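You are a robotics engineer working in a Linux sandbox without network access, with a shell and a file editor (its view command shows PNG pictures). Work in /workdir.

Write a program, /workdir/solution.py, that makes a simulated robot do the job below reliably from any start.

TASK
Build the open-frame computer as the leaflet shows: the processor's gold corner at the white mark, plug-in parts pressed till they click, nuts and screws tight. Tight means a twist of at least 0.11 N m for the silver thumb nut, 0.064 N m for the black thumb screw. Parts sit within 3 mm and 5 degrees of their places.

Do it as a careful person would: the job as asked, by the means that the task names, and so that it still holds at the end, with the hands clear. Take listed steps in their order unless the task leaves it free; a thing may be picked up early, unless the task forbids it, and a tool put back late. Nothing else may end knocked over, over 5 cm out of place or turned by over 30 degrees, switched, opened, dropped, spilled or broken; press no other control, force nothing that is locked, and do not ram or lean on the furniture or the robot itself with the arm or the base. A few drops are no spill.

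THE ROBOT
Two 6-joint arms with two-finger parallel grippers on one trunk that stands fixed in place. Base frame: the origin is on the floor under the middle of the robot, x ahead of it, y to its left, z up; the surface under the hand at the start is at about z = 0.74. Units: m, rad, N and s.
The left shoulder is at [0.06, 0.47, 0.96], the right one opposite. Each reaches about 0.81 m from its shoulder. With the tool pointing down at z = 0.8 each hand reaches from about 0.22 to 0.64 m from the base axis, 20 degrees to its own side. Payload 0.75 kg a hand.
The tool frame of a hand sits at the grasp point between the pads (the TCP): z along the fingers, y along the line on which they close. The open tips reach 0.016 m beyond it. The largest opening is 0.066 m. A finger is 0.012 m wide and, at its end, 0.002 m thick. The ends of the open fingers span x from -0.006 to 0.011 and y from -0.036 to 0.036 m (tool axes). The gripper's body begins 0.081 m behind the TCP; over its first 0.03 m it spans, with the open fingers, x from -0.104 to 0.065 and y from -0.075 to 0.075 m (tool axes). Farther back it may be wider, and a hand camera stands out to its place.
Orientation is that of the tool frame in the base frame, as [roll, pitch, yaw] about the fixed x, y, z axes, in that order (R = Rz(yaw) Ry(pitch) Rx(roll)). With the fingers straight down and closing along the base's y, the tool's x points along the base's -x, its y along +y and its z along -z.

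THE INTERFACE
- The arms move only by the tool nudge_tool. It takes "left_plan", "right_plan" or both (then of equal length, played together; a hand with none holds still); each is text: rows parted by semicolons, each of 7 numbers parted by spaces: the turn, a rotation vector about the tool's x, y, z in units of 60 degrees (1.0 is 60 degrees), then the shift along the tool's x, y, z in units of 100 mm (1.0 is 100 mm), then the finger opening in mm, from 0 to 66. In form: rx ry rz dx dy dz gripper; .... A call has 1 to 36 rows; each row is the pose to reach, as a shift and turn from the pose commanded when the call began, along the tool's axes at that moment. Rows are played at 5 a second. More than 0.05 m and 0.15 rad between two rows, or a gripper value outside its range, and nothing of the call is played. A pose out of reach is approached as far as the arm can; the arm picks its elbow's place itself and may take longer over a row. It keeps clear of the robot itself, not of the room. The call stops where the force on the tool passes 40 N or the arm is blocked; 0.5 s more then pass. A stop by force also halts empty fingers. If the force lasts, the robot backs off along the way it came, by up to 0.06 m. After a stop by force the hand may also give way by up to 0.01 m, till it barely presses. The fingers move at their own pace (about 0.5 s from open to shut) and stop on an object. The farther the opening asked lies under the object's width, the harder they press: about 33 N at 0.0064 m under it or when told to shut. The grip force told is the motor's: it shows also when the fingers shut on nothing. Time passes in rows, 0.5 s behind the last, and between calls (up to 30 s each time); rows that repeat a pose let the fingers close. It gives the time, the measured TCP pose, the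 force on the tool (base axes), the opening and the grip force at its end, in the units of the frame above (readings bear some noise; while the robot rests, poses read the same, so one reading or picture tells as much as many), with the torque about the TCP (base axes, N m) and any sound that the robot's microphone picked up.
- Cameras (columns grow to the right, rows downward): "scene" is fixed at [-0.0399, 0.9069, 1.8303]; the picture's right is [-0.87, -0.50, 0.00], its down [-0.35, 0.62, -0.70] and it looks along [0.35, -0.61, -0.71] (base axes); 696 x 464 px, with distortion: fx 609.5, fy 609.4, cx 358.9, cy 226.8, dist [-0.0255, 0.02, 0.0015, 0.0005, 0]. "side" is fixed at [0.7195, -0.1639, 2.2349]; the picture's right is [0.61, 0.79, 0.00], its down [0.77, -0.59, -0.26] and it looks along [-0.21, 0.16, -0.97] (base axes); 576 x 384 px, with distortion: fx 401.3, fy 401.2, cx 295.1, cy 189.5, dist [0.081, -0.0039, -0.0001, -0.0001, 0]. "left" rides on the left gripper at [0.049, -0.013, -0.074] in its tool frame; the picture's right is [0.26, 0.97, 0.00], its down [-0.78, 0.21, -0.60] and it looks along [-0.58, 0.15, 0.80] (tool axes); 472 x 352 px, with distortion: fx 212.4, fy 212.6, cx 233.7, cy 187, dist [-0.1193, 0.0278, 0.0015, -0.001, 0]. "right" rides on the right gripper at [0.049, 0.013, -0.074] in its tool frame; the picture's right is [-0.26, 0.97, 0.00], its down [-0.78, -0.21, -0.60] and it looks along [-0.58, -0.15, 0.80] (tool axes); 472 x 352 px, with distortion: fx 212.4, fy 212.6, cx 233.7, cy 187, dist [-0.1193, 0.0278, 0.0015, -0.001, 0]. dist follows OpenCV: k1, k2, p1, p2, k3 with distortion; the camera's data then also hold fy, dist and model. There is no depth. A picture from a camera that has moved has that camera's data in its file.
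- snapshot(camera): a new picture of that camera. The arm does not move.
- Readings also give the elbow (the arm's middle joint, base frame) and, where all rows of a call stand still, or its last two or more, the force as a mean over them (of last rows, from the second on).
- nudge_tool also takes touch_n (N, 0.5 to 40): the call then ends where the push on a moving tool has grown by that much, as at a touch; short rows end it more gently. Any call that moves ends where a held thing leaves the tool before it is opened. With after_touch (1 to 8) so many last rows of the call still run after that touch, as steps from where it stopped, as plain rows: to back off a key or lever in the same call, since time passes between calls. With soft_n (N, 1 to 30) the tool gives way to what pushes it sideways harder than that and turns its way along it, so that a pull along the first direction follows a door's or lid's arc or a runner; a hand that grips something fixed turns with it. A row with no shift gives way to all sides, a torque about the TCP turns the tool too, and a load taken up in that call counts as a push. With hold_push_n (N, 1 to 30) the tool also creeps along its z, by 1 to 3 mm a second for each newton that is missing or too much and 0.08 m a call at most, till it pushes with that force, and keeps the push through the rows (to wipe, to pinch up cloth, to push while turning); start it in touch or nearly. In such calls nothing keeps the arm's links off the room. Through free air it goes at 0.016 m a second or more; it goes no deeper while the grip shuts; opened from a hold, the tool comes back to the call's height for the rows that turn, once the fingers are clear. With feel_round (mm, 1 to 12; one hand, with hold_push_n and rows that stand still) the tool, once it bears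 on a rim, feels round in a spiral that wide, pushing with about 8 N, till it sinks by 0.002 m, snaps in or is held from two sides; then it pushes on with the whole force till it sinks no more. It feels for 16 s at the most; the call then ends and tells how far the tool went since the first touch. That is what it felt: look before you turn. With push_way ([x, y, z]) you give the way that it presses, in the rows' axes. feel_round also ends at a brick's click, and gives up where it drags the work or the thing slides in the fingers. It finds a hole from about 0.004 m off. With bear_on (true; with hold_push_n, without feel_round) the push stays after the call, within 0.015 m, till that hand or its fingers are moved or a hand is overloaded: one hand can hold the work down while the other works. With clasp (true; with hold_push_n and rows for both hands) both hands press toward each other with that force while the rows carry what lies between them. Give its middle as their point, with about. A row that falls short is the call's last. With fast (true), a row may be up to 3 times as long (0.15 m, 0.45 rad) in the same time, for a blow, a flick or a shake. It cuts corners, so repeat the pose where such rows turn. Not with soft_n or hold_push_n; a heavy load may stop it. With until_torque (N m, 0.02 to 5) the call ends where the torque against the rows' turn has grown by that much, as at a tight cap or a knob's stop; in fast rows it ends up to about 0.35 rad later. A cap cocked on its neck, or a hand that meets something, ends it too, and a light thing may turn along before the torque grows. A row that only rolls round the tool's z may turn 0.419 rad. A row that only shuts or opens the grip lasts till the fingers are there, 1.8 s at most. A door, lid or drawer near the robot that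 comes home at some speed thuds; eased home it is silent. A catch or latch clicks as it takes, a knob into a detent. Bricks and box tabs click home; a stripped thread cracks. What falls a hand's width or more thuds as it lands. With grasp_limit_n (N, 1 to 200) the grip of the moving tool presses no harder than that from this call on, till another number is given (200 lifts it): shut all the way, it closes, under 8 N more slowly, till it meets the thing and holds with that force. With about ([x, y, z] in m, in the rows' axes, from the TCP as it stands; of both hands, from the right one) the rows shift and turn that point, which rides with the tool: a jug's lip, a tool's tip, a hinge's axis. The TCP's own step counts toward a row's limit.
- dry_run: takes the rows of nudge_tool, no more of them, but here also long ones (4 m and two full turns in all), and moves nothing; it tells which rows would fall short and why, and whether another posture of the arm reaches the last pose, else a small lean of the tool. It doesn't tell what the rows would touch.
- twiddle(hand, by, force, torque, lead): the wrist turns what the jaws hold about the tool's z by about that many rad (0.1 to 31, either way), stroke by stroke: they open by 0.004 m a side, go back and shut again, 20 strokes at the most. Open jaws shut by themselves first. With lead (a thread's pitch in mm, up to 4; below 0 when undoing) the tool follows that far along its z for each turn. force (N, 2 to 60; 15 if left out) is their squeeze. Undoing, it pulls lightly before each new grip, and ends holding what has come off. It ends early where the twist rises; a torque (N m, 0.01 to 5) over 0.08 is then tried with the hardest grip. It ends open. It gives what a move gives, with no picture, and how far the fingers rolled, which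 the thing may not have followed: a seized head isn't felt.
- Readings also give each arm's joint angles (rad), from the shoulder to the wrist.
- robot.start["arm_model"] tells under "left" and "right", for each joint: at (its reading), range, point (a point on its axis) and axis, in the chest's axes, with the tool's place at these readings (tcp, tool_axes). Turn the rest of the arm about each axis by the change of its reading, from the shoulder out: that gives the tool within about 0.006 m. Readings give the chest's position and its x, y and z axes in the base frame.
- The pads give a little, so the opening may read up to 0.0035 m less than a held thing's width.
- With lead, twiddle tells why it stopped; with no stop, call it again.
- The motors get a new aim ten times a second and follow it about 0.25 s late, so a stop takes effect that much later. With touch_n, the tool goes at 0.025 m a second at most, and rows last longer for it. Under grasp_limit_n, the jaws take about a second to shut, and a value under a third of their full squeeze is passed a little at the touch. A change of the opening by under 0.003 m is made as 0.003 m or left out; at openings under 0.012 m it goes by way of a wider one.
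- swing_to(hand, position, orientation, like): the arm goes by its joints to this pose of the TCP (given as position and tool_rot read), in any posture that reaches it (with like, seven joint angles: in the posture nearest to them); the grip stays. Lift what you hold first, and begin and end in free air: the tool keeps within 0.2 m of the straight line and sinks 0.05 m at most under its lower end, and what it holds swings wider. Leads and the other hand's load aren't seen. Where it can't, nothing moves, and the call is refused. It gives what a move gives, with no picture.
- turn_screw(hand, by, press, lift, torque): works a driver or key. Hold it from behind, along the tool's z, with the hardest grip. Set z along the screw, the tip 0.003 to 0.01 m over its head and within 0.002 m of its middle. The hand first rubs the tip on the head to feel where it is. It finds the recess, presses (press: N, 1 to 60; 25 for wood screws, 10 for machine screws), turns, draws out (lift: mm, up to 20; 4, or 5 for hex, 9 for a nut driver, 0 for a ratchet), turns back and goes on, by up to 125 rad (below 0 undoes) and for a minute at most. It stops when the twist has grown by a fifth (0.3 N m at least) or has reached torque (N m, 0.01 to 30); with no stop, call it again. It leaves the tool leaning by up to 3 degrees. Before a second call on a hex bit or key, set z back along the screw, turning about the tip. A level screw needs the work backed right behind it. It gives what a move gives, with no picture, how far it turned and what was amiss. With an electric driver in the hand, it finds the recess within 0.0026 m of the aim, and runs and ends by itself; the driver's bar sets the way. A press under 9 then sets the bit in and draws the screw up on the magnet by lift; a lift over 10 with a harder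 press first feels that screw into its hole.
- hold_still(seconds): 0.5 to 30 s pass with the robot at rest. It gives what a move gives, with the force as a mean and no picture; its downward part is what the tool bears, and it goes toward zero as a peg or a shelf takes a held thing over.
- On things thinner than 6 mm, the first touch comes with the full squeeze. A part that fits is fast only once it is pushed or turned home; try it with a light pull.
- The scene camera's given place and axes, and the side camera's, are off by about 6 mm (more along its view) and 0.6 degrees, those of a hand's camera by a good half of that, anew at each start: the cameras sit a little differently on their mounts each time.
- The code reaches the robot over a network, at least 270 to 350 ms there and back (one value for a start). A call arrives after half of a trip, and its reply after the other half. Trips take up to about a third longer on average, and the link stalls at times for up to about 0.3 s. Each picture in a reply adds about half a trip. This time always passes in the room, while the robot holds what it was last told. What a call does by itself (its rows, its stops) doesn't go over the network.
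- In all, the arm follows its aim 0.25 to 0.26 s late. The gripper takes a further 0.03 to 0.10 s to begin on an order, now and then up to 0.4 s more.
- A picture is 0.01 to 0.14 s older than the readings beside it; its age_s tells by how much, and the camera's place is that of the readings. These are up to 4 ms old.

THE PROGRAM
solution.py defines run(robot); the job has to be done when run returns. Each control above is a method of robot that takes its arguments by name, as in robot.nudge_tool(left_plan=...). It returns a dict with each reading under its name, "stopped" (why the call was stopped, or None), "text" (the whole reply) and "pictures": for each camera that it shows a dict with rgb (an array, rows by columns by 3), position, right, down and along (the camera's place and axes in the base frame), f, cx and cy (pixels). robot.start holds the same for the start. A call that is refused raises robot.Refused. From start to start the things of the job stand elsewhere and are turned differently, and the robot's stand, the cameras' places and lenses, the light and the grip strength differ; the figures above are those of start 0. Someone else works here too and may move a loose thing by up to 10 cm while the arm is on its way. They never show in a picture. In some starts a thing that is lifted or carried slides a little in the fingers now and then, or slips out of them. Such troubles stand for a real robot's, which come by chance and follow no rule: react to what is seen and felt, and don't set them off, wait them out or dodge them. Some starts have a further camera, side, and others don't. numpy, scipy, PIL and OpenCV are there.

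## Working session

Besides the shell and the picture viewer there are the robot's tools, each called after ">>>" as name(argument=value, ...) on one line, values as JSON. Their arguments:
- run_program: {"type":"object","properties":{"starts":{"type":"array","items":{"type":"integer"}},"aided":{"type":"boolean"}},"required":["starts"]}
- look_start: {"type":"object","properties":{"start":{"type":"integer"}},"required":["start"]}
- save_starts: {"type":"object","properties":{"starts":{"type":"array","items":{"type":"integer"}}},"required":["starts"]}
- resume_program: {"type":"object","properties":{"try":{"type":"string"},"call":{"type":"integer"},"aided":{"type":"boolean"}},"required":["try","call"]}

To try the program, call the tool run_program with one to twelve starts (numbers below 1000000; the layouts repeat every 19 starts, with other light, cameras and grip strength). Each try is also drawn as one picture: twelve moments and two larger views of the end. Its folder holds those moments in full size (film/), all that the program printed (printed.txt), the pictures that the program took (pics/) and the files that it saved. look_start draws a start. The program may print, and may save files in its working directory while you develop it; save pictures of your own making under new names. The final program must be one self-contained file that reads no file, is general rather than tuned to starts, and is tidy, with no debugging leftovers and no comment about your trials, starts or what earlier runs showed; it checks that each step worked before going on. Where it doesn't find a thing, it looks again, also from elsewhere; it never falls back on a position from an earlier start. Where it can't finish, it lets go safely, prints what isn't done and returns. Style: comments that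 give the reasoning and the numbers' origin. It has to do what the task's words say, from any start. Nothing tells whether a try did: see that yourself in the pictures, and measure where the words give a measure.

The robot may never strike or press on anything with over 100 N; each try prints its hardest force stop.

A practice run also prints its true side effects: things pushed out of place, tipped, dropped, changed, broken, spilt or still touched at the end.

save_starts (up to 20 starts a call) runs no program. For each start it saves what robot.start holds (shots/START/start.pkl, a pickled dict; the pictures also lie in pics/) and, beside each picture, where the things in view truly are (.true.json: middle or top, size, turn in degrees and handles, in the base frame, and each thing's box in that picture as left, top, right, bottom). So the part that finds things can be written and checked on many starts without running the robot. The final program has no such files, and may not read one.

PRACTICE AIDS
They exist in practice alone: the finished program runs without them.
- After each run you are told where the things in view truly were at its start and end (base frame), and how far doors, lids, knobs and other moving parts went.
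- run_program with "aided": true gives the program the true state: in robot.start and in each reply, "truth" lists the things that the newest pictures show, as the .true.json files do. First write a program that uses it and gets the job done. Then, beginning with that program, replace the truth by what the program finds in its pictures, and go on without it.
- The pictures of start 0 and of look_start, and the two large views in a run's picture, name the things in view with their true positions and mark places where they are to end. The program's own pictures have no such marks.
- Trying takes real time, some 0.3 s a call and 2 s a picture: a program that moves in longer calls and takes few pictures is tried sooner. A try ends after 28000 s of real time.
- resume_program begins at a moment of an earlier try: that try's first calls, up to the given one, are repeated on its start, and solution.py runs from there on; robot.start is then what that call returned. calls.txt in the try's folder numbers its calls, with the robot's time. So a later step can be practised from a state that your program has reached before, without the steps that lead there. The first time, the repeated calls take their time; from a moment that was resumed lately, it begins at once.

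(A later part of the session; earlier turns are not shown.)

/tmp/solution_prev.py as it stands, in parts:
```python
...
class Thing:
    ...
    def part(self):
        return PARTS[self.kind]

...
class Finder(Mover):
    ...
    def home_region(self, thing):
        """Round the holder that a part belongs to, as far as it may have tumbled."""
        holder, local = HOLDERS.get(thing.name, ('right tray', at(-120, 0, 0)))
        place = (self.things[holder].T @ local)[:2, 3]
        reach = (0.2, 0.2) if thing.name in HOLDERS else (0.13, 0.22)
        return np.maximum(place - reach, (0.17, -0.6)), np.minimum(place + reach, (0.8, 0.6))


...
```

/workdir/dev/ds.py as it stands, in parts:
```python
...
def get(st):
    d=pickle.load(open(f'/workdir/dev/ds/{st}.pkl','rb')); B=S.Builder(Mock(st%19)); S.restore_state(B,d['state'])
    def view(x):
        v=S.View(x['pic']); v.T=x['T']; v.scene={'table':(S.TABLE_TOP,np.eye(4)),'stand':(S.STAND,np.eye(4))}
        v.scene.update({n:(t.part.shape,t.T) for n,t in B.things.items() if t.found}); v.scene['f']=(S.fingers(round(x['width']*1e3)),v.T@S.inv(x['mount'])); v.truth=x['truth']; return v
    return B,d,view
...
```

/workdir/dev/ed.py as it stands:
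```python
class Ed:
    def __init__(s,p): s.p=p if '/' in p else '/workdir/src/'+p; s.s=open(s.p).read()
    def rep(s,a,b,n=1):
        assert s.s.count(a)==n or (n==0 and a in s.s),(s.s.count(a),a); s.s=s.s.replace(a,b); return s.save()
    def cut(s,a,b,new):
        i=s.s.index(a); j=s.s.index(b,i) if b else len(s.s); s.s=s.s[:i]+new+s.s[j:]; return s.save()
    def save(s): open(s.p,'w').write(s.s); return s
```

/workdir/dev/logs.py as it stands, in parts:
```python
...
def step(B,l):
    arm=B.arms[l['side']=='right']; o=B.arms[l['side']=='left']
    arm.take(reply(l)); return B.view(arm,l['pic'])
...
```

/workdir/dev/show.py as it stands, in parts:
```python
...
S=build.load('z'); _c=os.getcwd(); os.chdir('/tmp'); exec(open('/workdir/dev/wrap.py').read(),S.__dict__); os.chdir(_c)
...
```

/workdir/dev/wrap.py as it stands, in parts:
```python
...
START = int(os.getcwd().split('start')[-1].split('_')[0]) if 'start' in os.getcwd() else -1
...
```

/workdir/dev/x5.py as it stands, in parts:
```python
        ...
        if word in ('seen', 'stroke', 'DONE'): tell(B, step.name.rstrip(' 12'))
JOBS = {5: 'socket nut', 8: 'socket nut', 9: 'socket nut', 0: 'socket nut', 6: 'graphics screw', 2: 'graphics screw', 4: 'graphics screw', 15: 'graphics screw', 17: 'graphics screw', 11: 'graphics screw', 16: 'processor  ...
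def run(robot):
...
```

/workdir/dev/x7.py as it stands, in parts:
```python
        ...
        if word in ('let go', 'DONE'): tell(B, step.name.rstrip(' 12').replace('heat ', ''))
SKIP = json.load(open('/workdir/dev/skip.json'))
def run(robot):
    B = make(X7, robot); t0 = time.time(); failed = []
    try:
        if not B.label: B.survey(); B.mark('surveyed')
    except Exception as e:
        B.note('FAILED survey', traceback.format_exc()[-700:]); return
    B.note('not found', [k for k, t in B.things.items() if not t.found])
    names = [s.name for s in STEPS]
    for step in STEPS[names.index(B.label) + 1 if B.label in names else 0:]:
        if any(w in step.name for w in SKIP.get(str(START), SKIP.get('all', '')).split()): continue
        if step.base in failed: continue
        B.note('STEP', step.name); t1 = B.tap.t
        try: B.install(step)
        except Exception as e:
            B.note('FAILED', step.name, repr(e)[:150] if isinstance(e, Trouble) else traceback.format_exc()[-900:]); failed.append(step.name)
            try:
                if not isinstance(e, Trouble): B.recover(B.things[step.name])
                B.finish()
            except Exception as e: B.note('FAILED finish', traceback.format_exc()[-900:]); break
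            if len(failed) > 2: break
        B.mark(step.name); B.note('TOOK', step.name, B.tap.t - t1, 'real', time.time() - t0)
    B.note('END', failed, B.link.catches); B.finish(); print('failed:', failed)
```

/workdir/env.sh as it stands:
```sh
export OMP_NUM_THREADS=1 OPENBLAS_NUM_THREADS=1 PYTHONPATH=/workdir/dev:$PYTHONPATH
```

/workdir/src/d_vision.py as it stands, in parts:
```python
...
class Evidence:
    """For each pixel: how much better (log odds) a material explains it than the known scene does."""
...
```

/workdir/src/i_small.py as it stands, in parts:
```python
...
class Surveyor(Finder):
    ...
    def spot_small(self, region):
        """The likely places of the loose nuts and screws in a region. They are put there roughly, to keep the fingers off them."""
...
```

```bash
cd /workdir; . ./env.sh; python3 - <<'E'
from ed import Ed
Ed('/workdir/dev/x7.py').rep("if any(w in step.name for w in SKIP.get(str(START), SKIP.get('all', '')).split()): continue","if str(START) in SKIP and not any(w in step.name for w in SKIP[str(START)].split()): continue")
import json
d={}
for L in (5,7,0,18): d[95+L]='processor socket nut'
for L in (1,15,17,14): d[95+L]='graphics screw'
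for L in (2,8,16): d[95+L]='processor shield memory cooler fan'
d[95+4]='sound graphics screw disk'
json.dump(d,open('/workdir/dev/skip.json','w')); print(list(d))
E
python3 dev/build.py dev/wrap.py dev/x7.py; python3 - <<'E'
from ds import *
B,d,view=get(57); B.evidence=lambda vs:[S.Evidence(v) for v in vs]; B.note=lambda *w:print(*w)
B.sweep=lambda r:[view(x) for x in d['sweep'][:3]]
sp=B.spot_small(B.home_region(B.things['nut 1'])); print([(k,t.found,np.round(t.centre*1e3)) for k,t in B.things.items() if t.part.round])
E
```

```text
[100, 102, 95, 113, 96, 110, 112, 109, 97, 103, 111, 99]
NO ATTR reshape 598
2660 lines
marks n1.09@308,-224 s0.57@215,-333 s0.56@326,-407 s0.41@279,-362 n0.37@293,-172 n0.37@208,-346 s0.31@211,-305 n0.30@322,-406 n0.29@210,-198
[('cloth', True, array([839., 149., 785.])), ('nut 1', True, array([ 308., -224.,  754.])), ('nut 2', True, array([ 293., -172.,  749.])), ('screw 1', True, array([ 215., -333.,  747.])), ('screw 2', True, array([ 326., -407.,  753.]))]
```

>>> run_program(starts=[100,102,95,113,96,110,112,109,97,103,111,99], aided=true)

```text
start 100: the program ran to its end; ended at 1011 s after 377 calls; force stops 0; side effects: none; picture: runs/022_start100/film.png
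truly, at the start (base frame, m): processor middle [0.275, 0.284, 0.756], turned -93.0 degrees; red socket frame middle [0.376, -0.359, 0.757], turned -87.0 degrees; cooler fan middle [0.4, 0.273, 0.792], turned -93.0 degrees; silver thumb nut middle [0.281, -0.28, 0.749], turned 4.0 degrees; silver thumb nut middle [0.307, -0.372, 0.753], turned -87.0 degrees; gold heat shield middle [0.335, 0.281, 0.752], turned -93.0 degrees; memory module middle [0.336, 0.186, 0.765], turned -93.0 degrees; memory module middle [0.334, 0.138, 0.765], turned -93.0 degrees; tower cooler middle [0.539, 0.321, 0.781], turned 146.0 degrees; sound card middle [0.457, -0.428, 0.8], turned -87.0 degrees; graphics card middle [0.657, -0.459, 0.758], turned -74.0 degrees; black thumb screw middle [0.253, -0.434, 0.747], turned -90.0 degrees; black thumb screw middle [0.285, -0.479, 0.753], turned -13.0 degrees; purple system disk middle [0.484, 0.144, 0.796], turned -93.0 degrees; open computer frame middle [0.407, -0.09, 0.801], turned -90.0 degrees; card holder middle [0.428, -0.402, 0.761], turned -87.0 degrees
truly, at the end (base frame, m): processor middle [0.355, -0.112, 0.763], turned -90.0 degrees; red socket frame middle [0.354, -0.113, 0.767], turned -90.0 degrees; cooler fan middle [0.4, 0.273, 0.792], turned -93.0 degrees; silver thumb nut middle [0.355, -0.068, 0.777], turned -112.0 degrees; silver thumb nut middle [0.355, -0.156, 0.777], turned -149.0 degrees; gold heat shield middle [0.335, 0.281, 0.752], turned -93.0 degrees; memory module middle [0.336, 0.186, 0.765], turned -93.0 degrees; memory module middle [0.334, 0.138, 0.765], turned -93.0 degrees; tower cooler middle [0.539, 0.321, 0.781], turned 146.0 degrees; sound card middle [0.457, -0.428, 0.8], turned -87.0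 degrees; graphics card middle [0.657, -0.459, 0.758], turned -74.0 degrees; black thumb screw middle [0.253, -0.434, 0.747], turned -90.0 degrees; black thumb screw middle [0.285, -0.479, 0.753], turned -13.0 degrees; purple system disk middle [0.484, 0.144, 0.796], turned -93.0 degrees; card holder middle [0.428, -0.402, 0.761], turned -87.0 degrees; yellow jack plug middle [0.517, 0.468, 0.747], turned -114.0 degrees
failed: []

start 102: the program ran to its end; ended at 976 s after 372 calls; force stops 0; side effects: none; picture: runs/022_start102/film.png
truly, at the start (base frame, m): processor middle [0.279, 0.37, 0.756], turned -86.0 degrees; red socket frame middle [0.362, -0.255, 0.757], turned -90.0 degrees; cooler fan middle [0.404, 0.373, 0.792], turned -86.0 degrees; silver thumb nut middle [0.292, -0.215, 0.753], turned -90.0 degrees; silver thumb nut middle [0.251, -0.272, 0.749], turned -92.0 degrees; gold heat shield middle [0.339, 0.374, 0.752], turned -86.0 degrees; memory module middle [0.35, 0.279, 0.765], turned -86.0 degrees; memory module middle [0.353, 0.231, 0.765], turned -86.0 degrees; tower cooler middle [0.58, 0.405, 0.78], turned -147.0 degrees; sound card middle [0.44, -0.328, 0.8], turned -90.0 degrees; graphics card middle [0.563, -0.226, 0.789], turned 43.0 degrees; black thumb screw middle [0.27, -0.312, 0.753], turned 58.0 degrees; black thumb screw middle [0.264, -0.398, 0.753], turned 3.0 degrees; purple system disk middle [0.502, 0.254, 0.796], turned -86.0 degrees; card holder middle [0.412, -0.3, 0.761], turned -90.0 degrees; open computer frame middle [0.407, 0.01, 0.801], turned -90.0 degrees
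truly, at the end (base frame, m): processor middle [0.354, -0.012, 0.763], turned -90.0 degrees; red socket frame middle [0.355, -0.013, 0.767], turned 90.0 degrees; cooler fan middle [0.404, 0.373, 0.792], turned -86.0 degrees; silver thumb nut middle [0.354, -0.056, 0.777], turned 137.0 degrees; silver thumb nut middle [0.354, 0.032, 0.777], turned 112.0 degrees; gold heat shield middle [0.339, 0.374, 0.752], turned -86.0 degrees; memory module middle [0.35, 0.279, 0.765], turned -86.0 degrees; memory module middle [0.353, 0.231, 0.765], turned -86.0 degrees; tower cooler middle [0.58, 0.405, 0.78], turned -147.0 degrees; sound card middle [0.439, -0.328, 0.8], turned -90.0 degrees; graphics card middle [0.563, -0.226, 0.789], turned 43.0 degrees; black thumb screw middle [0.27, -0.312, 0.753], turned 65.0 degrees; black thumb screw middle [0.264, -0.398, 0.753], turned 3.0 degrees; purple system disk middle [0.502, 0.254, 0.796], turned -86.0 degrees; memory holder middle [0.397, 0.322, 0.754], turned -86.0 degrees; card holder middle [0.412, -0.3, 0.761], turned -90.0 degrees
failed: []

start 95: the program ran to its end; ended at 800 s after 288 calls; force stops 0; side effects: none; picture: runs/022_start95/film.png
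truly, at the start (base frame, m): processor middle [0.284, 0.387, 0.756], turned -90.0 degrees; red socket frame middle [0.362, -0.255, 0.757], turned -90.0 degrees; cooler fan middle [0.409, 0.383, 0.792], turned -90.0 degrees; silver thumb nut middle [0.289, -0.178, 0.749], turned -22.0 degrees; silver thumb nut middle [0.303, -0.228, 0.753], turned 112.0 degrees; gold heat shield middle [0.344, 0.387, 0.752], turned -90.0 degrees; memory module middle [0.349, 0.292, 0.765], turned -90.0 degrees; memory module middle [0.35, 0.244, 0.765], turned -90.0 degrees; tower cooler middle [0.71, 0.345, 0.776], turned 101.0 degrees; sound card middle [0.439, -0.328, 0.8], turned -90.0 degrees; graphics card middle [0.606, -0.264, 0.762], turned -96.0 degrees; black thumb screw middle [0.263, -0.358, 0.753], turned 54.0 degrees; black thumb screw middle [0.312, -0.406, 0.753], turned 115.0 degrees; purple system disk middle [0.499, 0.258, 0.796], turned -90.0 degrees; open computer frame middle [0.407, 0.01, 0.801], turned -90.0 degrees; memory holder middle [0.399, 0.332, 0.754], turned -90.0 degrees
truly, at the end (base frame, m): processor middle [0.355, -0.012, 0.763], turned -90.0 degrees; red socket frame middle [0.354, -0.013, 0.767], turned 90.0 degrees; cooler fan middle [0.409, 0.382, 0.792], turned -90.0 degrees; silver thumb nut middle [0.355, 0.032, 0.777], turned -88.0 degrees; silver thumb nut middle [0.355, -0.056, 0.777], turned -71.0 degrees; gold heat shield middle [0.344, 0.387, 0.752], turned -90.0 degrees; memory module middle [0.349, 0.292, 0.765], turned -90.0 degrees; memory module middle [0.35, 0.244, 0.765], turned -90.0 degrees; tower cooler middle [0.71, 0.345, 0.776], turned 101.0 degrees; sound card middle [0.439, -0.328, 0.8], turned -90.0 degrees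; graphics card middle [0.606, -0.264, 0.762], turned -96.0 degrees; black thumb screw middle [0.263, -0.358, 0.753], turned 54.0 degrees; black thumb screw middle [0.312, -0.406, 0.753], turned 115.0 degrees; purple system disk middle [0.499, 0.258, 0.796], turned -90.0 degrees; memory holder middle [0.399, 0.332, 0.754], turned -90.0 degrees; card holder middle [0.412, -0.3, 0.761], turned -90.0 degrees
failed: []

start 113: the program ran to its end; ended at 3350 s after 1116 calls; force stops 0; side effects: none; picture: runs/022_start113/film.png
truly, at the start (base frame, m): processor middle [0.247, 0.425, 0.756], turned -90.0 degrees; red socket frame middle [0.317, -0.204, 0.757], turned -91.0 degrees; cooler fan middle [0.372, 0.42, 0.792], turned -90.0 degrees; silver thumb nut middle [0.236, -0.12, 0.749], turned 3.0 degrees; silver thumb nut middle [0.239, -0.177, 0.753], turned 43.0 degrees; gold heat shield middle [0.307, 0.425, 0.752], turned -90.0 degrees; memory module middle [0.312, 0.33, 0.765], turned -90.0 degrees; memory module middle [0.312, 0.282, 0.765], turned -90.0 degrees; tower cooler middle [0.537, 0.453, 0.781], turned 0.0 degrees; sound card middle [0.393, -0.279, 0.8], turned -91.0 degrees; graphics card middle [0.472, -0.252, 0.8], turned -91.0 degrees; black thumb screw middle [0.221, -0.256, 0.753], turned -168.0 degrees; black thumb screw middle [0.221, -0.301, 0.753], turned -167.0 degrees; purple system disk middle [0.462, 0.295, 0.796], turned -90.0 degrees; open computer frame middle [0.357, 0.06, 0.801], turned -90.0 degrees; memory holder middle [0.362, 0.37, 0.754], turned -90.0 degrees
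truly, at the end (base frame, m): processor middle [0.305, 0.038, 0.763], turned -90.0 degrees; red socket frame middle [0.304, 0.037, 0.767], turned 90.0 degrees; cooler fan middle [0.372, 0.42, 0.792], turned -90.0 degrees; silver thumb nut middle [0.19, -0.115, 0.749], turned -11.0 degrees; silver thumb nut middle [0.305, -0.006, 0.777], turned -102.0 degrees; gold heat shield middle [0.307, 0.425, 0.752], turned -90.0 degrees; memory module middle [0.312, 0.33, 0.765], turned -90.0 degrees; memory module middle [0.312, 0.282, 0.765], turned -90.0 degrees; tower cooler middle [0.537, 0.453, 0.781], turned 0.0 degrees; sound card middle [0.393, -0.279, 0.8], turned -91.0 degrees; graphics card middle [0.472, -0.252, 0.8], turned -91.0 degrees; black thumb screw middle [0.221, -0.255, 0.753], turned 106.0 degrees; black thumb screw middle [0.221, -0.3, 0.753], turned 106.0 degrees; purple system disk middle [0.462, 0.295, 0.796], turned -90.0 degrees; memory holder middle [0.362, 0.37, 0.754], turned -90.0 degrees; blue jack plug middle [0.467, -0.523, 0.747], turned 94.0 degrees
processor: the processor does not go in; trying again
processor: the processor has slipped out; trying again
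nut 2: the nut was not found; trying again
nut 2: the nut was not found; trying again
nut 2: the nut was not found; trying again
nut 2: the nut was not found; trying again
nut 2: the nut was not found; trying again
nut 2: the nut was not found; trying again
failed: ['nut 2']

start 96: the program ran to its end; ended at 902 s after 349 calls; force stops 0; side effects: none; picture: runs/022_start96/film.png
truly, at the start (base frame, m): processor middle [0.3, 0.277, 0.756], turned -88.0 degrees; red socket frame middle [0.372, -0.366, 0.757], turned -95.0 degrees; cooler fan middle [0.425, 0.277, 0.792], turned -88.0 degrees; silver thumb nut middle [0.32, -0.307, 0.753], turned 43.0 degrees; silver thumb nut middle [0.273, -0.358, 0.753], turned -89.0 degrees; gold heat shield middle [0.36, 0.279, 0.752], turned -88.0 degrees; memory module middle [0.368, 0.184, 0.765], turned -88.0 degrees; memory module middle [0.37, 0.137, 0.765], turned -88.0 degrees; tower cooler middle [0.601, 0.292, 0.776], turned 79.0 degrees; sound card middle [0.443, -0.445, 0.8], turned -95.0 degrees; graphics card middle [0.508, -0.294, 0.778], turned 173.0 degrees; black thumb screw middle [0.301, -0.435, 0.759], turned -95.0 degrees; black thumb screw middle [0.27, -0.479, 0.753], turned 62.0 degrees; purple system disk middle [0.52, 0.155, 0.796], turned -88.0 degrees; open computer frame middle [0.407, -0.09, 0.801], turned -90.0 degrees; card holder middle [0.418, -0.415, 0.761], turned -95.0 degrees
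truly, at the end (base frame, m): processor middle [0.3, 0.277, 0.756], turned -88.0 degrees; red socket frame middle [0.368, -0.364, 0.757], turned -94.0 degrees; cooler fan middle [0.425, 0.277, 0.792], turned -88.0 degrees; silver thumb nut middle [0.316, -0.307, 0.753], turned 44.0 degrees; silver thumb nut middle [0.269, -0.358, 0.753], turned -89.0 degrees; gold heat shield middle [0.36, 0.279, 0.752], turned -88.0 degrees; memory module middle [0.368, 0.184, 0.765], turned -88.0 degrees; memory module middle [0.37, 0.137, 0.765], turned -88.0 degrees; tower cooler middle [0.601, 0.292, 0.776], turned 79.0 degrees; sound card middle [0.44, -0.442, 0.8], turned -94.0 degrees; graphics card middle [0.459, -0.143, 0.812], turned -91.0 degrees; black thumb screw middle [0.513, -0.231, 0.868], turned 155.0 degrees; black thumb screw middle [0.45, -0.231, 0.868], turned -110.0 degrees; purple system disk middle [0.52, 0.155, 0.796], turned -88.0 degrees; card holder middle [0.415, -0.413, 0.761], turned -94.0 degrees; yellow jack plug middle [0.517, 0.468, 0.747], turned -114.0 degrees
screw 2: the screw does not go in; trying again
failed: []

start 110: the program ran to its end; ended at 1033 s after 432 calls; force stops 0; side effects: none; picture: runs/022_start110/film.png
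truly, at the start (base frame, m): processor middle [0.347, 0.425, 0.756], turned -90.0 degrees; red socket frame middle [0.412, -0.205, 0.757], turned -90.0 degrees; cooler fan middle [0.472, 0.42, 0.792], turned -90.0 degrees; silver thumb nut middle [0.304, -0.13, 0.747], turned 55.0 degrees; silver thumb nut middle [0.342, -0.215, 0.753], turned -90.0 degrees; gold heat shield middle [0.407, 0.425, 0.752], turned -90.0 degrees; memory module middle [0.412, 0.33, 0.765], turned -90.0 degrees; memory module middle [0.412, 0.282, 0.765], turned -90.0 degrees; tower cooler middle [0.642, 0.466, 0.78], turned -142.0 degrees; sound card middle [0.489, -0.278, 0.8], turned -90.0 degrees; graphics card middle [0.599, -0.247, 0.765], turned 168.0 degrees; black thumb screw middle [0.304, -0.25, 0.747], turned -90.0 degrees; black thumb screw middle [0.368, -0.358, 0.753], turned 129.0 degrees; purple system disk middle [0.562, 0.295, 0.796], turned -90.0 degrees; card holder middle [0.462, -0.25, 0.761], turned -90.0 degrees; open computer frame middle [0.457, 0.06, 0.801], turned -90.0 degrees
truly, at the end (base frame, m): processor middle [0.347, 0.425, 0.756], turned -90.0 degrees; red socket frame middle [0.412, -0.205, 0.757], turned -90.0 degrees; cooler fan middle [0.472, 0.42, 0.792], turned -90.0 degrees; silver thumb nut middle [0.304, -0.13, 0.747], turned 55.0 degrees; gold heat shield middle [0.407, 0.425, 0.752], turned -90.0 degrees; memory module middle [0.412, 0.33, 0.765], turned -90.0 degrees; memory module middle [0.412, 0.282, 0.765], turned -90.0 degrees; tower cooler middle [0.642, 0.466, 0.78], turned -142.0 degrees; sound card middle [0.489, -0.278, 0.8], turned -90.0 degrees; graphics card middle [0.51, 0.008, 0.812], turned -90.0 degrees; black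 thumb screw middle [0.502, -0.08, 0.868], turned -38.0 degrees; black thumb screw middle [0.565, -0.08, 0.872], turned -159.0 degrees; purple system disk middle [0.562, 0.295, 0.796], turned -90.0 degrees; memory holder middle [0.462, 0.37, 0.754], turned -90.0 degrees
graphics card: something is in the way of the hand; trying again
screw 1: something is in the way of the hand; trying again
screw 1: something is in the way of the hand; trying again
screw 1: something is in the way of the hand; trying again
screw 1: something is in the way of the hand; trying again
screw 1: something is in the way of the hand; trying again
screw 1: something is in the way of the hand; trying again
screw 2: something is in the way of the hand; trying again
screw 2: something is in the way of the hand; trying again
screw 2: something is in the way of the hand; trying again
screw 2: something is in the way of the hand; trying again
screw 2: something is in the way of the hand; trying again
screw 2: something is in the way of the hand; trying again
failed: ['screw 1', 'screw 2']

start 112: the program ran to its end; ended at 774 s after 307 calls; force stops 10, the hardest at 64 N; side effects: none; picture: runs/022_start112/film.png
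truly, at the start (base frame, m): processor middle [0.248, 0.428, 0.756], turned -83.0 degrees; red socket frame middle [0.312, -0.205, 0.757], turned -90.0 degrees; cooler fan middle [0.373, 0.438, 0.792], turned -83.0 degrees; silver thumb nut middle [0.259, -0.199, 0.753], turned 156.0 degrees; silver thumb nut middle [0.204, -0.239, 0.748], turned 55.0 degrees; gold heat shield middle [0.308, 0.435, 0.752], turned -83.0 degrees; memory module middle [0.324, 0.341, 0.765], turned -83.0 degrees; memory module middle [0.33, 0.294, 0.765], turned -83.0 degrees; tower cooler middle [0.532, 0.429, 0.781], turned -111.0 degrees; sound card middle [0.389, -0.278, 0.8], turned -90.0 degrees; graphics card middle [0.468, -0.249, 0.8], turned -90.0 degrees; black thumb screw middle [0.227, -0.295, 0.753], turned 30.0 degrees; black thumb screw middle [0.232, -0.36, 0.753], turned -132.0 degrees; purple system disk middle [0.478, 0.325, 0.796], turned -83.0 degrees; open computer frame middle [0.357, 0.06, 0.801], turned -90.0 degrees; card holder middle [0.362, -0.25, 0.761], turned -90.0 degrees
truly, at the end (base frame, m): processor middle [0.248, 0.428, 0.756], turned -83.0 degrees; red socket frame middle [0.313, -0.205, 0.757], turned -90.0 degrees; cooler fan middle [0.373, 0.438, 0.792], turned -83.0 degrees; silver thumb nut middle [0.26, -0.199, 0.753], turned 156.0 degrees; gold heat shield middle [0.308, 0.435, 0.752], turned -83.0 degrees; memory module middle [0.324, 0.341, 0.765], turned -83.0 degrees; memory module middle [0.33, 0.294, 0.765], turned -83.0 degrees; tower cooler middle [0.532, 0.429, 0.781], turned -111.0 degrees; sound card middle [0.39, -0.278, 0.8], turned -90.0 degrees; graphics card middle [0.411, 0.008, 0.812], turned -90.0 degrees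; purple system disk middle [0.478, 0.325, 0.796], turned -83.0 degrees; memory holder middle [0.369, 0.387, 0.754], turned -83.0 degrees; green jack plug middle [0.467, 0.548, 0.747], turned -101.0 degrees; green jack plug middle [0.467, 0.592, 0.747], turned -111.0 degrees; blue jack plug middle [0.467, -0.523, 0.747], turned 94.0 degrees; yellow jack plug middle [0.467, 0.618, 0.747], turned -114.0 degrees
screw 1: stopped in row 4 (right hand): the force on the tool passed its limit at 64 N (the readings are from after the stop); the commanded pose is now the measured one; trying again
screw 1: stopped in row 2 (right hand): the force on the tool passed its limit at 49 N (the readings are from after the stop); the commanded pose is now the measured one; trying again
screw 1: stopped in row 2 (right hand): the force on the tool passed its limit at 52 N (the readings are from after the stop); the commanded pose is now the measured one; trying again
screw 1: stopped in row 2 (right hand): the force on the tool passed its limit at 52 N (the readings are from after the stop); the commanded pose is now the measured one; trying again
screw 1: stopped in row 2 (right hand): the force on the tool passed its limit at 54 N (the readings are from after the stop); the commanded pose is now the measured one; trying again
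screw 1: stopped in row 3 (right hand): the force on the tool passed its limit at 50 N (the readings are from after the stop); the commanded pose is now the measured one; trying again
screw 2: stopped in row 4 (right hand): the force on the tool passed its limit at 59 N (the readings are from after the stop); the commanded pose is now the measured one; trying again
screw 2: stopped in row 5 (right hand): the force on the tool passed its limit at 46 N (the readings are from after the stop); the commanded pose is now the measured one; trying again
screw 2: stopped in row 4 (right hand): the force on the tool passed its limit at 59 N (the readings are from after the stop); the commanded pose is now the measured one; trying again
screw 2: stopped in row 4 (right hand): the force on the tool passed its limit at 46 N (the readings are from after the stop); the commanded pose is now the measured one; trying again
screw 2: something is in the way of the hand; trying again
screw 2: something is in the way of the hand; trying again
failed: ['screw 1', 'screw 2']

start 109: the program ran to its end; ended at 1109 s after 437 calls; force stops 0; side effects: none; picture: runs/022_start109/film.png
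truly, at the start (base frame, m): processor middle [0.294, 0.448, 0.756], turned -98.0 degrees; red socket frame middle [0.362, -0.205, 0.757], turned -90.0 degrees; cooler fan middle [0.417, 0.426, 0.792], turned -98.0 degrees; silver thumb nut middle [0.278, -0.19, 0.753], turned 103.0 degrees; silver thumb nut middle [0.264, -0.242, 0.753], turned -77.0 degrees; gold heat shield middle [0.354, 0.44, 0.752], turned -98.0 degrees; memory module middle [0.345, 0.345, 0.765], turned -98.0 degrees; memory module middle [0.338, 0.298, 0.765], turned -98.0 degrees; tower cooler middle [0.55, 0.446, 0.78], turned -106.0 degrees; sound card middle [0.439, -0.278, 0.8], turned -90.0 degrees; graphics card middle [0.579, -0.249, 0.781], turned 77.0 degrees; black thumb screw middle [0.297, -0.28, 0.759], turned -90.0 degrees; black thumb screw middle [0.278, -0.32, 0.753], turned -22.0 degrees; purple system disk middle [0.489, 0.289, 0.796], turned -98.0 degrees; open computer frame middle [0.407, 0.06, 0.801], turned -90.0 degrees; card holder middle [0.412, -0.25, 0.761], turned -90.0 degrees
truly, at the end (base frame, m): processor middle [0.294, 0.448, 0.756], turned -98.0 degrees; red socket frame middle [0.364, -0.206, 0.757], turned -89.0 degrees; cooler fan middle [0.417, 0.426, 0.792], turned -98.0 degrees; silver thumb nut middle [0.28, -0.192, 0.753], turned 104.0 degrees; silver thumb nut middle [0.267, -0.245, 0.753], turned -77.0 degrees; gold heat shield middle [0.354, 0.44, 0.752], turned -98.0 degrees; memory module middle [0.345, 0.345, 0.765], turned -98.0 degrees; memory module middle [0.338, 0.298, 0.765], turned -98.0 degrees; tower cooler middle [0.55, 0.446, 0.78], turned -106.0 degrees; sound card middle [0.443, -0.278, 0.8], turned -89.0 degrees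; graphics card middle [0.46, 0.008, 0.812], turned -90.0 degrees; black thumb screw middle [0.515, -0.08, 0.868], turned 18.0 degrees; black thumb screw middle [0.452, -0.08, 0.868], turned -136.0 degrees; purple system disk middle [0.489, 0.289, 0.796], turned -98.0 degrees; memory holder middle [0.4, 0.378, 0.754], turned -98.0 degrees; blue jack plug middle [0.517, -0.523, 0.747], turned 94.0 degrees
screw 1: the fingers do not hold the part; trying again
screw 1: no way to take the screw to its place; trying again
failed: []

start 97: the program ran to its end; ended at 1045 s after 465 calls; force stops 2, the hardest at 43 N; side effects: none; picture: runs/022_start97/film.png
truly, at the start (base frame, m): processor middle [0.297, 0.325, 0.756], turned -90.0 degrees; red socket frame middle [0.362, -0.305, 0.757], turned -90.0 degrees; cooler fan middle [0.593, 0.296, 0.786], turned -94.0 degrees; silver thumb nut middle [0.286, -0.243, 0.753], turned -34.0 degrees; silver thumb nut middle [0.292, -0.315, 0.753], turned -90.0 degrees; gold heat shield middle [0.357, 0.325, 0.752], turned -90.0 degrees; memory module middle [0.362, 0.23, 0.765], turned -90.0 degrees; memory module middle [0.362, 0.182, 0.765], turned -90.0 degrees; tower cooler middle [0.512, 0.32, 0.807], turned -90.0 degrees; sound card middle [0.439, -0.378, 0.8], turned -90.0 degrees; graphics card middle [0.57, -0.351, 0.764], turned 171.0 degrees; black thumb screw middle [0.271, -0.373, 0.753], turned -146.0 degrees; black thumb screw middle [0.255, -0.415, 0.747], turned -68.0 degrees; purple system disk middle [0.512, 0.195, 0.796], turned -90.0 degrees; open computer frame middle [0.407, -0.04, 0.801], turned -90.0 degrees; card holder middle [0.412, -0.35, 0.761], turned -90.0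 degrees
truly, at the end (base frame, m): processor middle [0.355, -0.061, 0.763], turned -90.0 degrees; red socket frame middle [0.362, -0.305, 0.757], turned -90.0 degrees; cooler fan middle [0.319, -0.062, 0.844], turned -90.0 degrees; silver thumb nut middle [0.286, -0.243, 0.753], turned -34.0 degrees; silver thumb nut middle [0.292, -0.315, 0.753], turned -90.0 degrees; gold heat shield middle [0.408, -0.062, 0.768], turned 90.0 degrees; memory module middle [0.36, 0.029, 0.779], turned 90.0 degrees; memory module middle [0.36, 0.057, 0.783], turned -90.0 degrees; tower cooler middle [0.34, -0.062, 0.827], turned -90.0 degrees; sound card middle [0.439, -0.378, 0.8], turned -90.0 degrees; graphics card middle [0.57, -0.351, 0.764], turned 171.0 degrees; black thumb screw middle [0.271, -0.373, 0.753], turned -146.0 degrees; black thumb screw middle [0.255, -0.415, 0.747], turned -68.0 degrees; purple system disk middle [0.512, 0.196, 0.796], turned -90.0 degrees; card holder middle [0.412, -0.35, 0.761], turned -90.0 degrees; green jack plug middle [0.517, 0.492, 0.747], turned -111.0 degrees
memory 2: the memory does not sit in its place; trying again
memory 2: something is in the way of the hand; trying again
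memory 2: something is in the way of the hand; trying again
memory 2: something is in the way of the hand; trying again
memory 2: something is in the way of the hand; trying again
memory 2: something is in the way of the hand; trying again
fan: the fan does not sit in its place; trying again
fan: something is in the way of the hand; trying again
fan: something is in the way of the hand; trying again
fan: something is in the way of the hand; trying again
fan: something is in the way of the hand; trying again
fan: something is in the way of the hand; trying again
failed: ['memory 2', 'fan']

start 103: the program ran to its end; ended at 2350 s after 828 calls; force stops 0; side effects: rig cooler is still touched; picture: runs/022_start103/film.png
truly, at the start (base frame, m): processor middle [0.297, 0.375, 0.756], turned -90.0 degrees; red socket frame middle [0.362, -0.255, 0.757], turned -90.0 degrees; cooler fan middle [0.597, 0.358, 0.786], turned 72.0 degrees; silver thumb nut middle [0.25, -0.241, 0.749], turned -92.0 degrees; silver thumb nut middle [0.278, -0.295, 0.753], turned -95.0 degrees; gold heat shield middle [0.357, 0.375, 0.752], turned -90.0 degrees; memory module middle [0.362, 0.28, 0.765], turned -90.0 degrees; memory module middle [0.362, 0.232, 0.765], turned -90.0 degrees; tower cooler middle [0.512, 0.37, 0.807], turned -90.0 degrees; sound card middle [0.439, -0.328, 0.8], turned -90.0 degrees; graphics card middle [0.594, -0.317, 0.762], turned -72.0 degrees; black thumb screw middle [0.26, -0.341, 0.753], turned 43.0 degrees; black thumb screw middle [0.262, -0.408, 0.753], turned -50.0 degrees; purple system disk middle [0.512, 0.245, 0.796], turned -90.0 degrees; open computer frame middle [0.407, 0.01, 0.801], turned -90.0 degrees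; card holder middle [0.412, -0.3, 0.761], turned -90.0 degrees
truly, at the end (base frame, m): processor middle [0.312, -0.467, 0.742], turned -10.0 degrees; red socket frame middle [0.362, -0.255, 0.757], turned -90.0 degrees; cooler fan middle [0.225, -0.003, 0.756], turned -90.0 degrees; silver thumb nut middle [0.25, -0.241, 0.749], turned -92.0 degrees; silver thumb nut middle [0.278, -0.295, 0.753], turned -95.0 degrees; gold heat shield middle [0.408, -0.012, 0.768], turned 90.0 degrees; memory module middle [0.36, 0.08, 0.779], turned -90.0 degrees; memory module middle [0.36, 0.106, 0.779], turned -90.0 degrees; tower cooler middle [0.242, -0.003, 0.78], turned -90.0 degrees; sound card middle [0.439, -0.328, 0.8], turned -90.0 degrees; graphics card middle [0.594, -0.317, 0.762], turned -72.0 degrees; black thumb screw middle [0.26, -0.341, 0.753], turned 43.0 degrees; black thumb screw middle [0.262, -0.408, 0.753], turned -50.0 degrees; purple system disk middle [0.512, 0.245, 0.796], turned -90.0 degrees; memory holder middle [0.412, 0.32, 0.754], turned -90.0 degrees; card holder middle [0.412, -0.3, 0.761], turned -90.0 degrees
processor: the processor does not sit in its place; trying again
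processor: the processor has slipped out; trying again
processor: the processor was not found; trying again
processor: no way to take the processor to its place; trying again
processor: the processor was not found; trying again
processor: the processor is not where it was; trying again
memory 1: the memory does not sit in its place; trying again
fan: the fan does not sit in its place; trying again
fan: the fan is not where it was; trying again
fan: the fan was not found; trying again
fan: the fingers do not hold the part; trying again
fan: the fan is not where it was; trying again
fan: the fan is not where it was; trying again
failed: ['processor', 'fan']

start 111: the program ran to its end; ended at 1769 s after 798 calls; force stops 3, the hardest at 42 N; side effects: none; picture: runs/022_start111/film.png
truly, at the start (base frame, m): processor middle [0.295, 0.362, 0.756], turned -84.0 degrees; red socket frame middle [0.362, -0.255, 0.757], turned -90.0 degrees; cooler fan middle [0.42, 0.37, 0.792], turned -84.0 degrees; silver thumb nut middle [0.276, -0.216, 0.753], turned -143.0 degrees; silver thumb nut middle [0.292, -0.265, 0.753], turned -90.0 degrees; gold heat shield middle [0.354, 0.368, 0.752], turned -84.0 degrees; memory module middle [0.369, 0.274, 0.765], turned -84.0 degrees; memory module middle [0.374, 0.227, 0.765], turned -84.0 degrees; tower cooler middle [0.6, 0.35, 0.778], turned -90.0 degrees; sound card middle [0.439, -0.328, 0.8], turned -90.0 degrees; graphics card middle [0.57, -0.302, 0.764], turned 134.0 degrees; black thumb screw middle [0.297, -0.3, 0.753], turned 50.0 degrees; black thumb screw middle [0.291, -0.406, 0.753], turned 79.0 degrees; purple system disk middle [0.522, 0.255, 0.796], turned -84.0 degrees; open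 computer frame middle [0.407, 0.01, 0.801], turned -90.0 degrees; card holder middle [0.412, -0.3, 0.761], turned -90.0 degrees
truly, at the end (base frame, m): processor middle [0.355, -0.012, 0.763], turned 90.0 degrees; red socket frame middle [0.362, -0.255, 0.757], turned -90.0 degrees; cooler fan middle [0.32, -0.011, 0.844], turned -90.0 degrees; silver thumb nut middle [0.276, -0.216, 0.753], turned -143.0 degrees; silver thumb nut middle [0.292, -0.265, 0.753], turned -90.0 degrees; gold heat shield middle [0.408, -0.012, 0.768], turned -90.0 degrees; memory module middle [0.36, 0.079, 0.783], turned -89.0 degrees; memory module middle [0.36, 0.107, 0.779], turned -90.0 degrees; tower cooler middle [0.34, -0.012, 0.827], turned -90.0 degrees; sound card middle [0.439, -0.328, 0.8], turned -90.0 degrees; graphics card middle [0.57, -0.302, 0.764], turned 134.0 degrees; black thumb screw middle [0.297, -0.3, 0.753], turned 50.0 degrees; black thumb screw middle [0.291, -0.406, 0.753], turned 79.0 degrees; purple system disk middle [0.521, 0.255, 0.796], turned -84.0 degrees; memory holder middle [0.414, 0.32, 0.754], turned -84.0 degrees; card holder middle [0.412, -0.3, 0.761], turned -90.0 degrees
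processor: stopped in row 5 (left hand): the held thing left the tool; the commanded pose is now the measured one; trying again
memory 1: the memory does not sit in its place; trying again
memory 1: the memory does not sit in its place; trying again
memory 1: the memory does not sit in its place; trying again
memory 1: the memory does not sit in its place; trying again
memory 1: the memory does not sit in its place; trying again
memory 1: the memory does not sit in its place; trying again
memory 2: the memory does not sit in its place; trying again
memory 2: the memory does not sit in its place; trying again
cooler: the cooler could not be turned the right way up; trying again
fan: something is in the way of the hand; trying again
fan: something is in the way of the hand; trying again
fan: something is in the way of the hand; trying again
fan: something is in the way of the hand; trying again
fan: something is in the way of the hand; trying again
fan: something is in the way of the hand; trying again
failed: ['memory 1', 'fan']

start 99: the program ran to its end; ended at 1230 s after 464 calls; force stops 1, the hardest at 40 N; side effects: none; picture: runs/022_start99/film.png
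truly, at the start (base frame, m): processor middle [0.297, 0.375, 0.756], turned -90.0 degrees; red socket frame middle [0.362, -0.255, 0.757], turned -90.0 degrees; cooler fan middle [0.422, 0.37, 0.792], turned -90.0 degrees; silver thumb nut middle [0.267, -0.209, 0.753], turned -107.0 degrees; silver thumb nut middle [0.253, -0.286, 0.748], turned -5.0 degrees; gold heat shield middle [0.357, 0.375, 0.752], turned -90.0 degrees; memory module middle [0.362, 0.28, 0.765], turned -90.0 degrees; memory module middle [0.362, 0.232, 0.765], turned -90.0 degrees; tower cooler middle [0.554, 0.398, 0.781], turned -105.0 degrees; sound card middle [0.439, -0.328, 0.8], turned -90.0 degrees; graphics card middle [0.594, -0.293, 0.763], turned -134.0 degrees; black thumb screw middle [0.222, -0.322, 0.747], turned 136.0 degrees; black thumb screw middle [0.248, -0.4, 0.747], turned 149.0 degrees; purple system disk middle [0.512, 0.245, 0.796], turned -90.0 degrees; card holder middle [0.412, -0.3, 0.761], turned -90.0 degrees; open computer frame middle [0.407, 0.01, 0.801], turned -90.0 degrees
truly, at the end (base frame, m): processor middle [0.297, 0.375, 0.756], turned -90.0 degrees; red socket frame middle [0.364, -0.255, 0.757], turned -90.0 degrees; cooler fan middle [0.422, 0.37, 0.792], turned -90.0 degrees; silver thumb nut middle [0.267, -0.209, 0.753], turned -107.0 degrees; silver thumb nut middle [0.252, -0.286, 0.747], turned -4.0 degrees; gold heat shield middle [0.357, 0.375, 0.752], turned -90.0 degrees; memory module middle [0.362, 0.28, 0.765], turned -90.0 degrees; memory module middle [0.362, 0.232, 0.765], turned -90.0 degrees; tower cooler middle [0.554, 0.398, 0.781], turned -105.0 degrees; sound card middle [0.513, -0.073, 0.812], turned -91.0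 degrees; graphics card middle [0.459, -0.043, 0.812], turned -91.0 degrees; black thumb screw middle [0.45, -0.131, 0.868], turned -50.0 degrees; black thumb screw middle [0.513, -0.132, 0.868], turned -122.0 degrees; purple system disk middle [0.47, 0.152, 0.8], turned -91.0 degrees; memory holder middle [0.412, 0.32, 0.754], turned -90.0 degrees; card holder middle [0.411, -0.3, 0.761], turned -90.0 degrees
screw 2: stopped in row 3 (right hand): the force on the tool passed its limit at 40 N (the readings are from after the stop); the commanded pose is now the measured one; trying again
failed: []
```

```bash
cd /workdir; ls; ls runs | tail -15; wc -l src/*; cat dev/skip.json; cat dev/x7.py
```

```text
dev
env.sh
pics
runs
shots
show_true.py
solution.py
src
start0
states
020_start74
020_start75
021_start9
022_start100
022_start102
022_start103
022_start109
022_start110
022_start111
022_start112
022_start113
022_start95
022_start96
022_start97
022_start99
   295 src/a_geom.py
    16 src/b_mat.py
   216 src/c_parts.py
   356 src/d_vision.py
    61 src/e_filter.py
   191 src/f_arm.py
    88 src/g_bench.py
   202 src/h_moves.py
   202 src/i_find.py
   249 src/i_small.py
   319 src/j_hand.py
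   365 src/k_build.py
    15 src/z_run.txt
  2575 total
{"100": "processor socket nut", "102": "processor socket nut", "95": "processor socket nut", "113": "processor socket nut", "96": "graphics screw", "110": "graphics screw", "112": "graphics screw", "109": "graphics screw", "97": "processor shield memory cooler fan", "103": "processor shield memory cooler fan", "111": "processor shield memory cooler fan", "99": "sound graphics screw disk"}class X7(Builder):
    def report(B, word, step):
        super().report(word, step)
        if word in ('let go', 'DONE'): tell(B, step.name.rstrip(' 12').replace('heat ', ''))
SKIP = json.load(open('/workdir/dev/skip.json'))
def run(robot):
    B = make(X7, robot); t0 = time.time(); failed = []
    try:
        if not B.label: B.survey(); B.mark('surveyed')
    except Exception as e:
        B.note('FAILED survey', traceback.format_exc()[-700:]); return
    B.note('not found', [k for k, t in B.things.items() if not t.found])
    names = [s.name for s in STEPS]
    for step in STEPS[names.index(B.label) + 1 if B.label in names else 0:]:
        if str(START) in SKIP and not any(w in step.name for w in SKIP[str(START)].split()): continue
        if step.base in failed: continue
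        B.note('STEP', step.name); t1 = B.tap.t
        try: B.install(step)
        except Exception as e:
            B.note('FAILED', step.name, repr(e)[:150] if isinstance(e, Trouble) else traceback.format_exc()[-900:]); failed.append(step.name)
            try:
                if not isinstance(e, Trouble): B.recover(B.things[step.name])
                B.finish()
            except Exception as e: B.note('FAILED finish', traceback.format_exc()[-900:]); break
            if len(failed) > 2: break
        B.mark(step.name); B.note('TOOK', step.name, B.tap.t - t1, 'real', time.time() - t0)
    B.note('END', failed, B.link.catches); B.finish(); print('failed:', failed)
```

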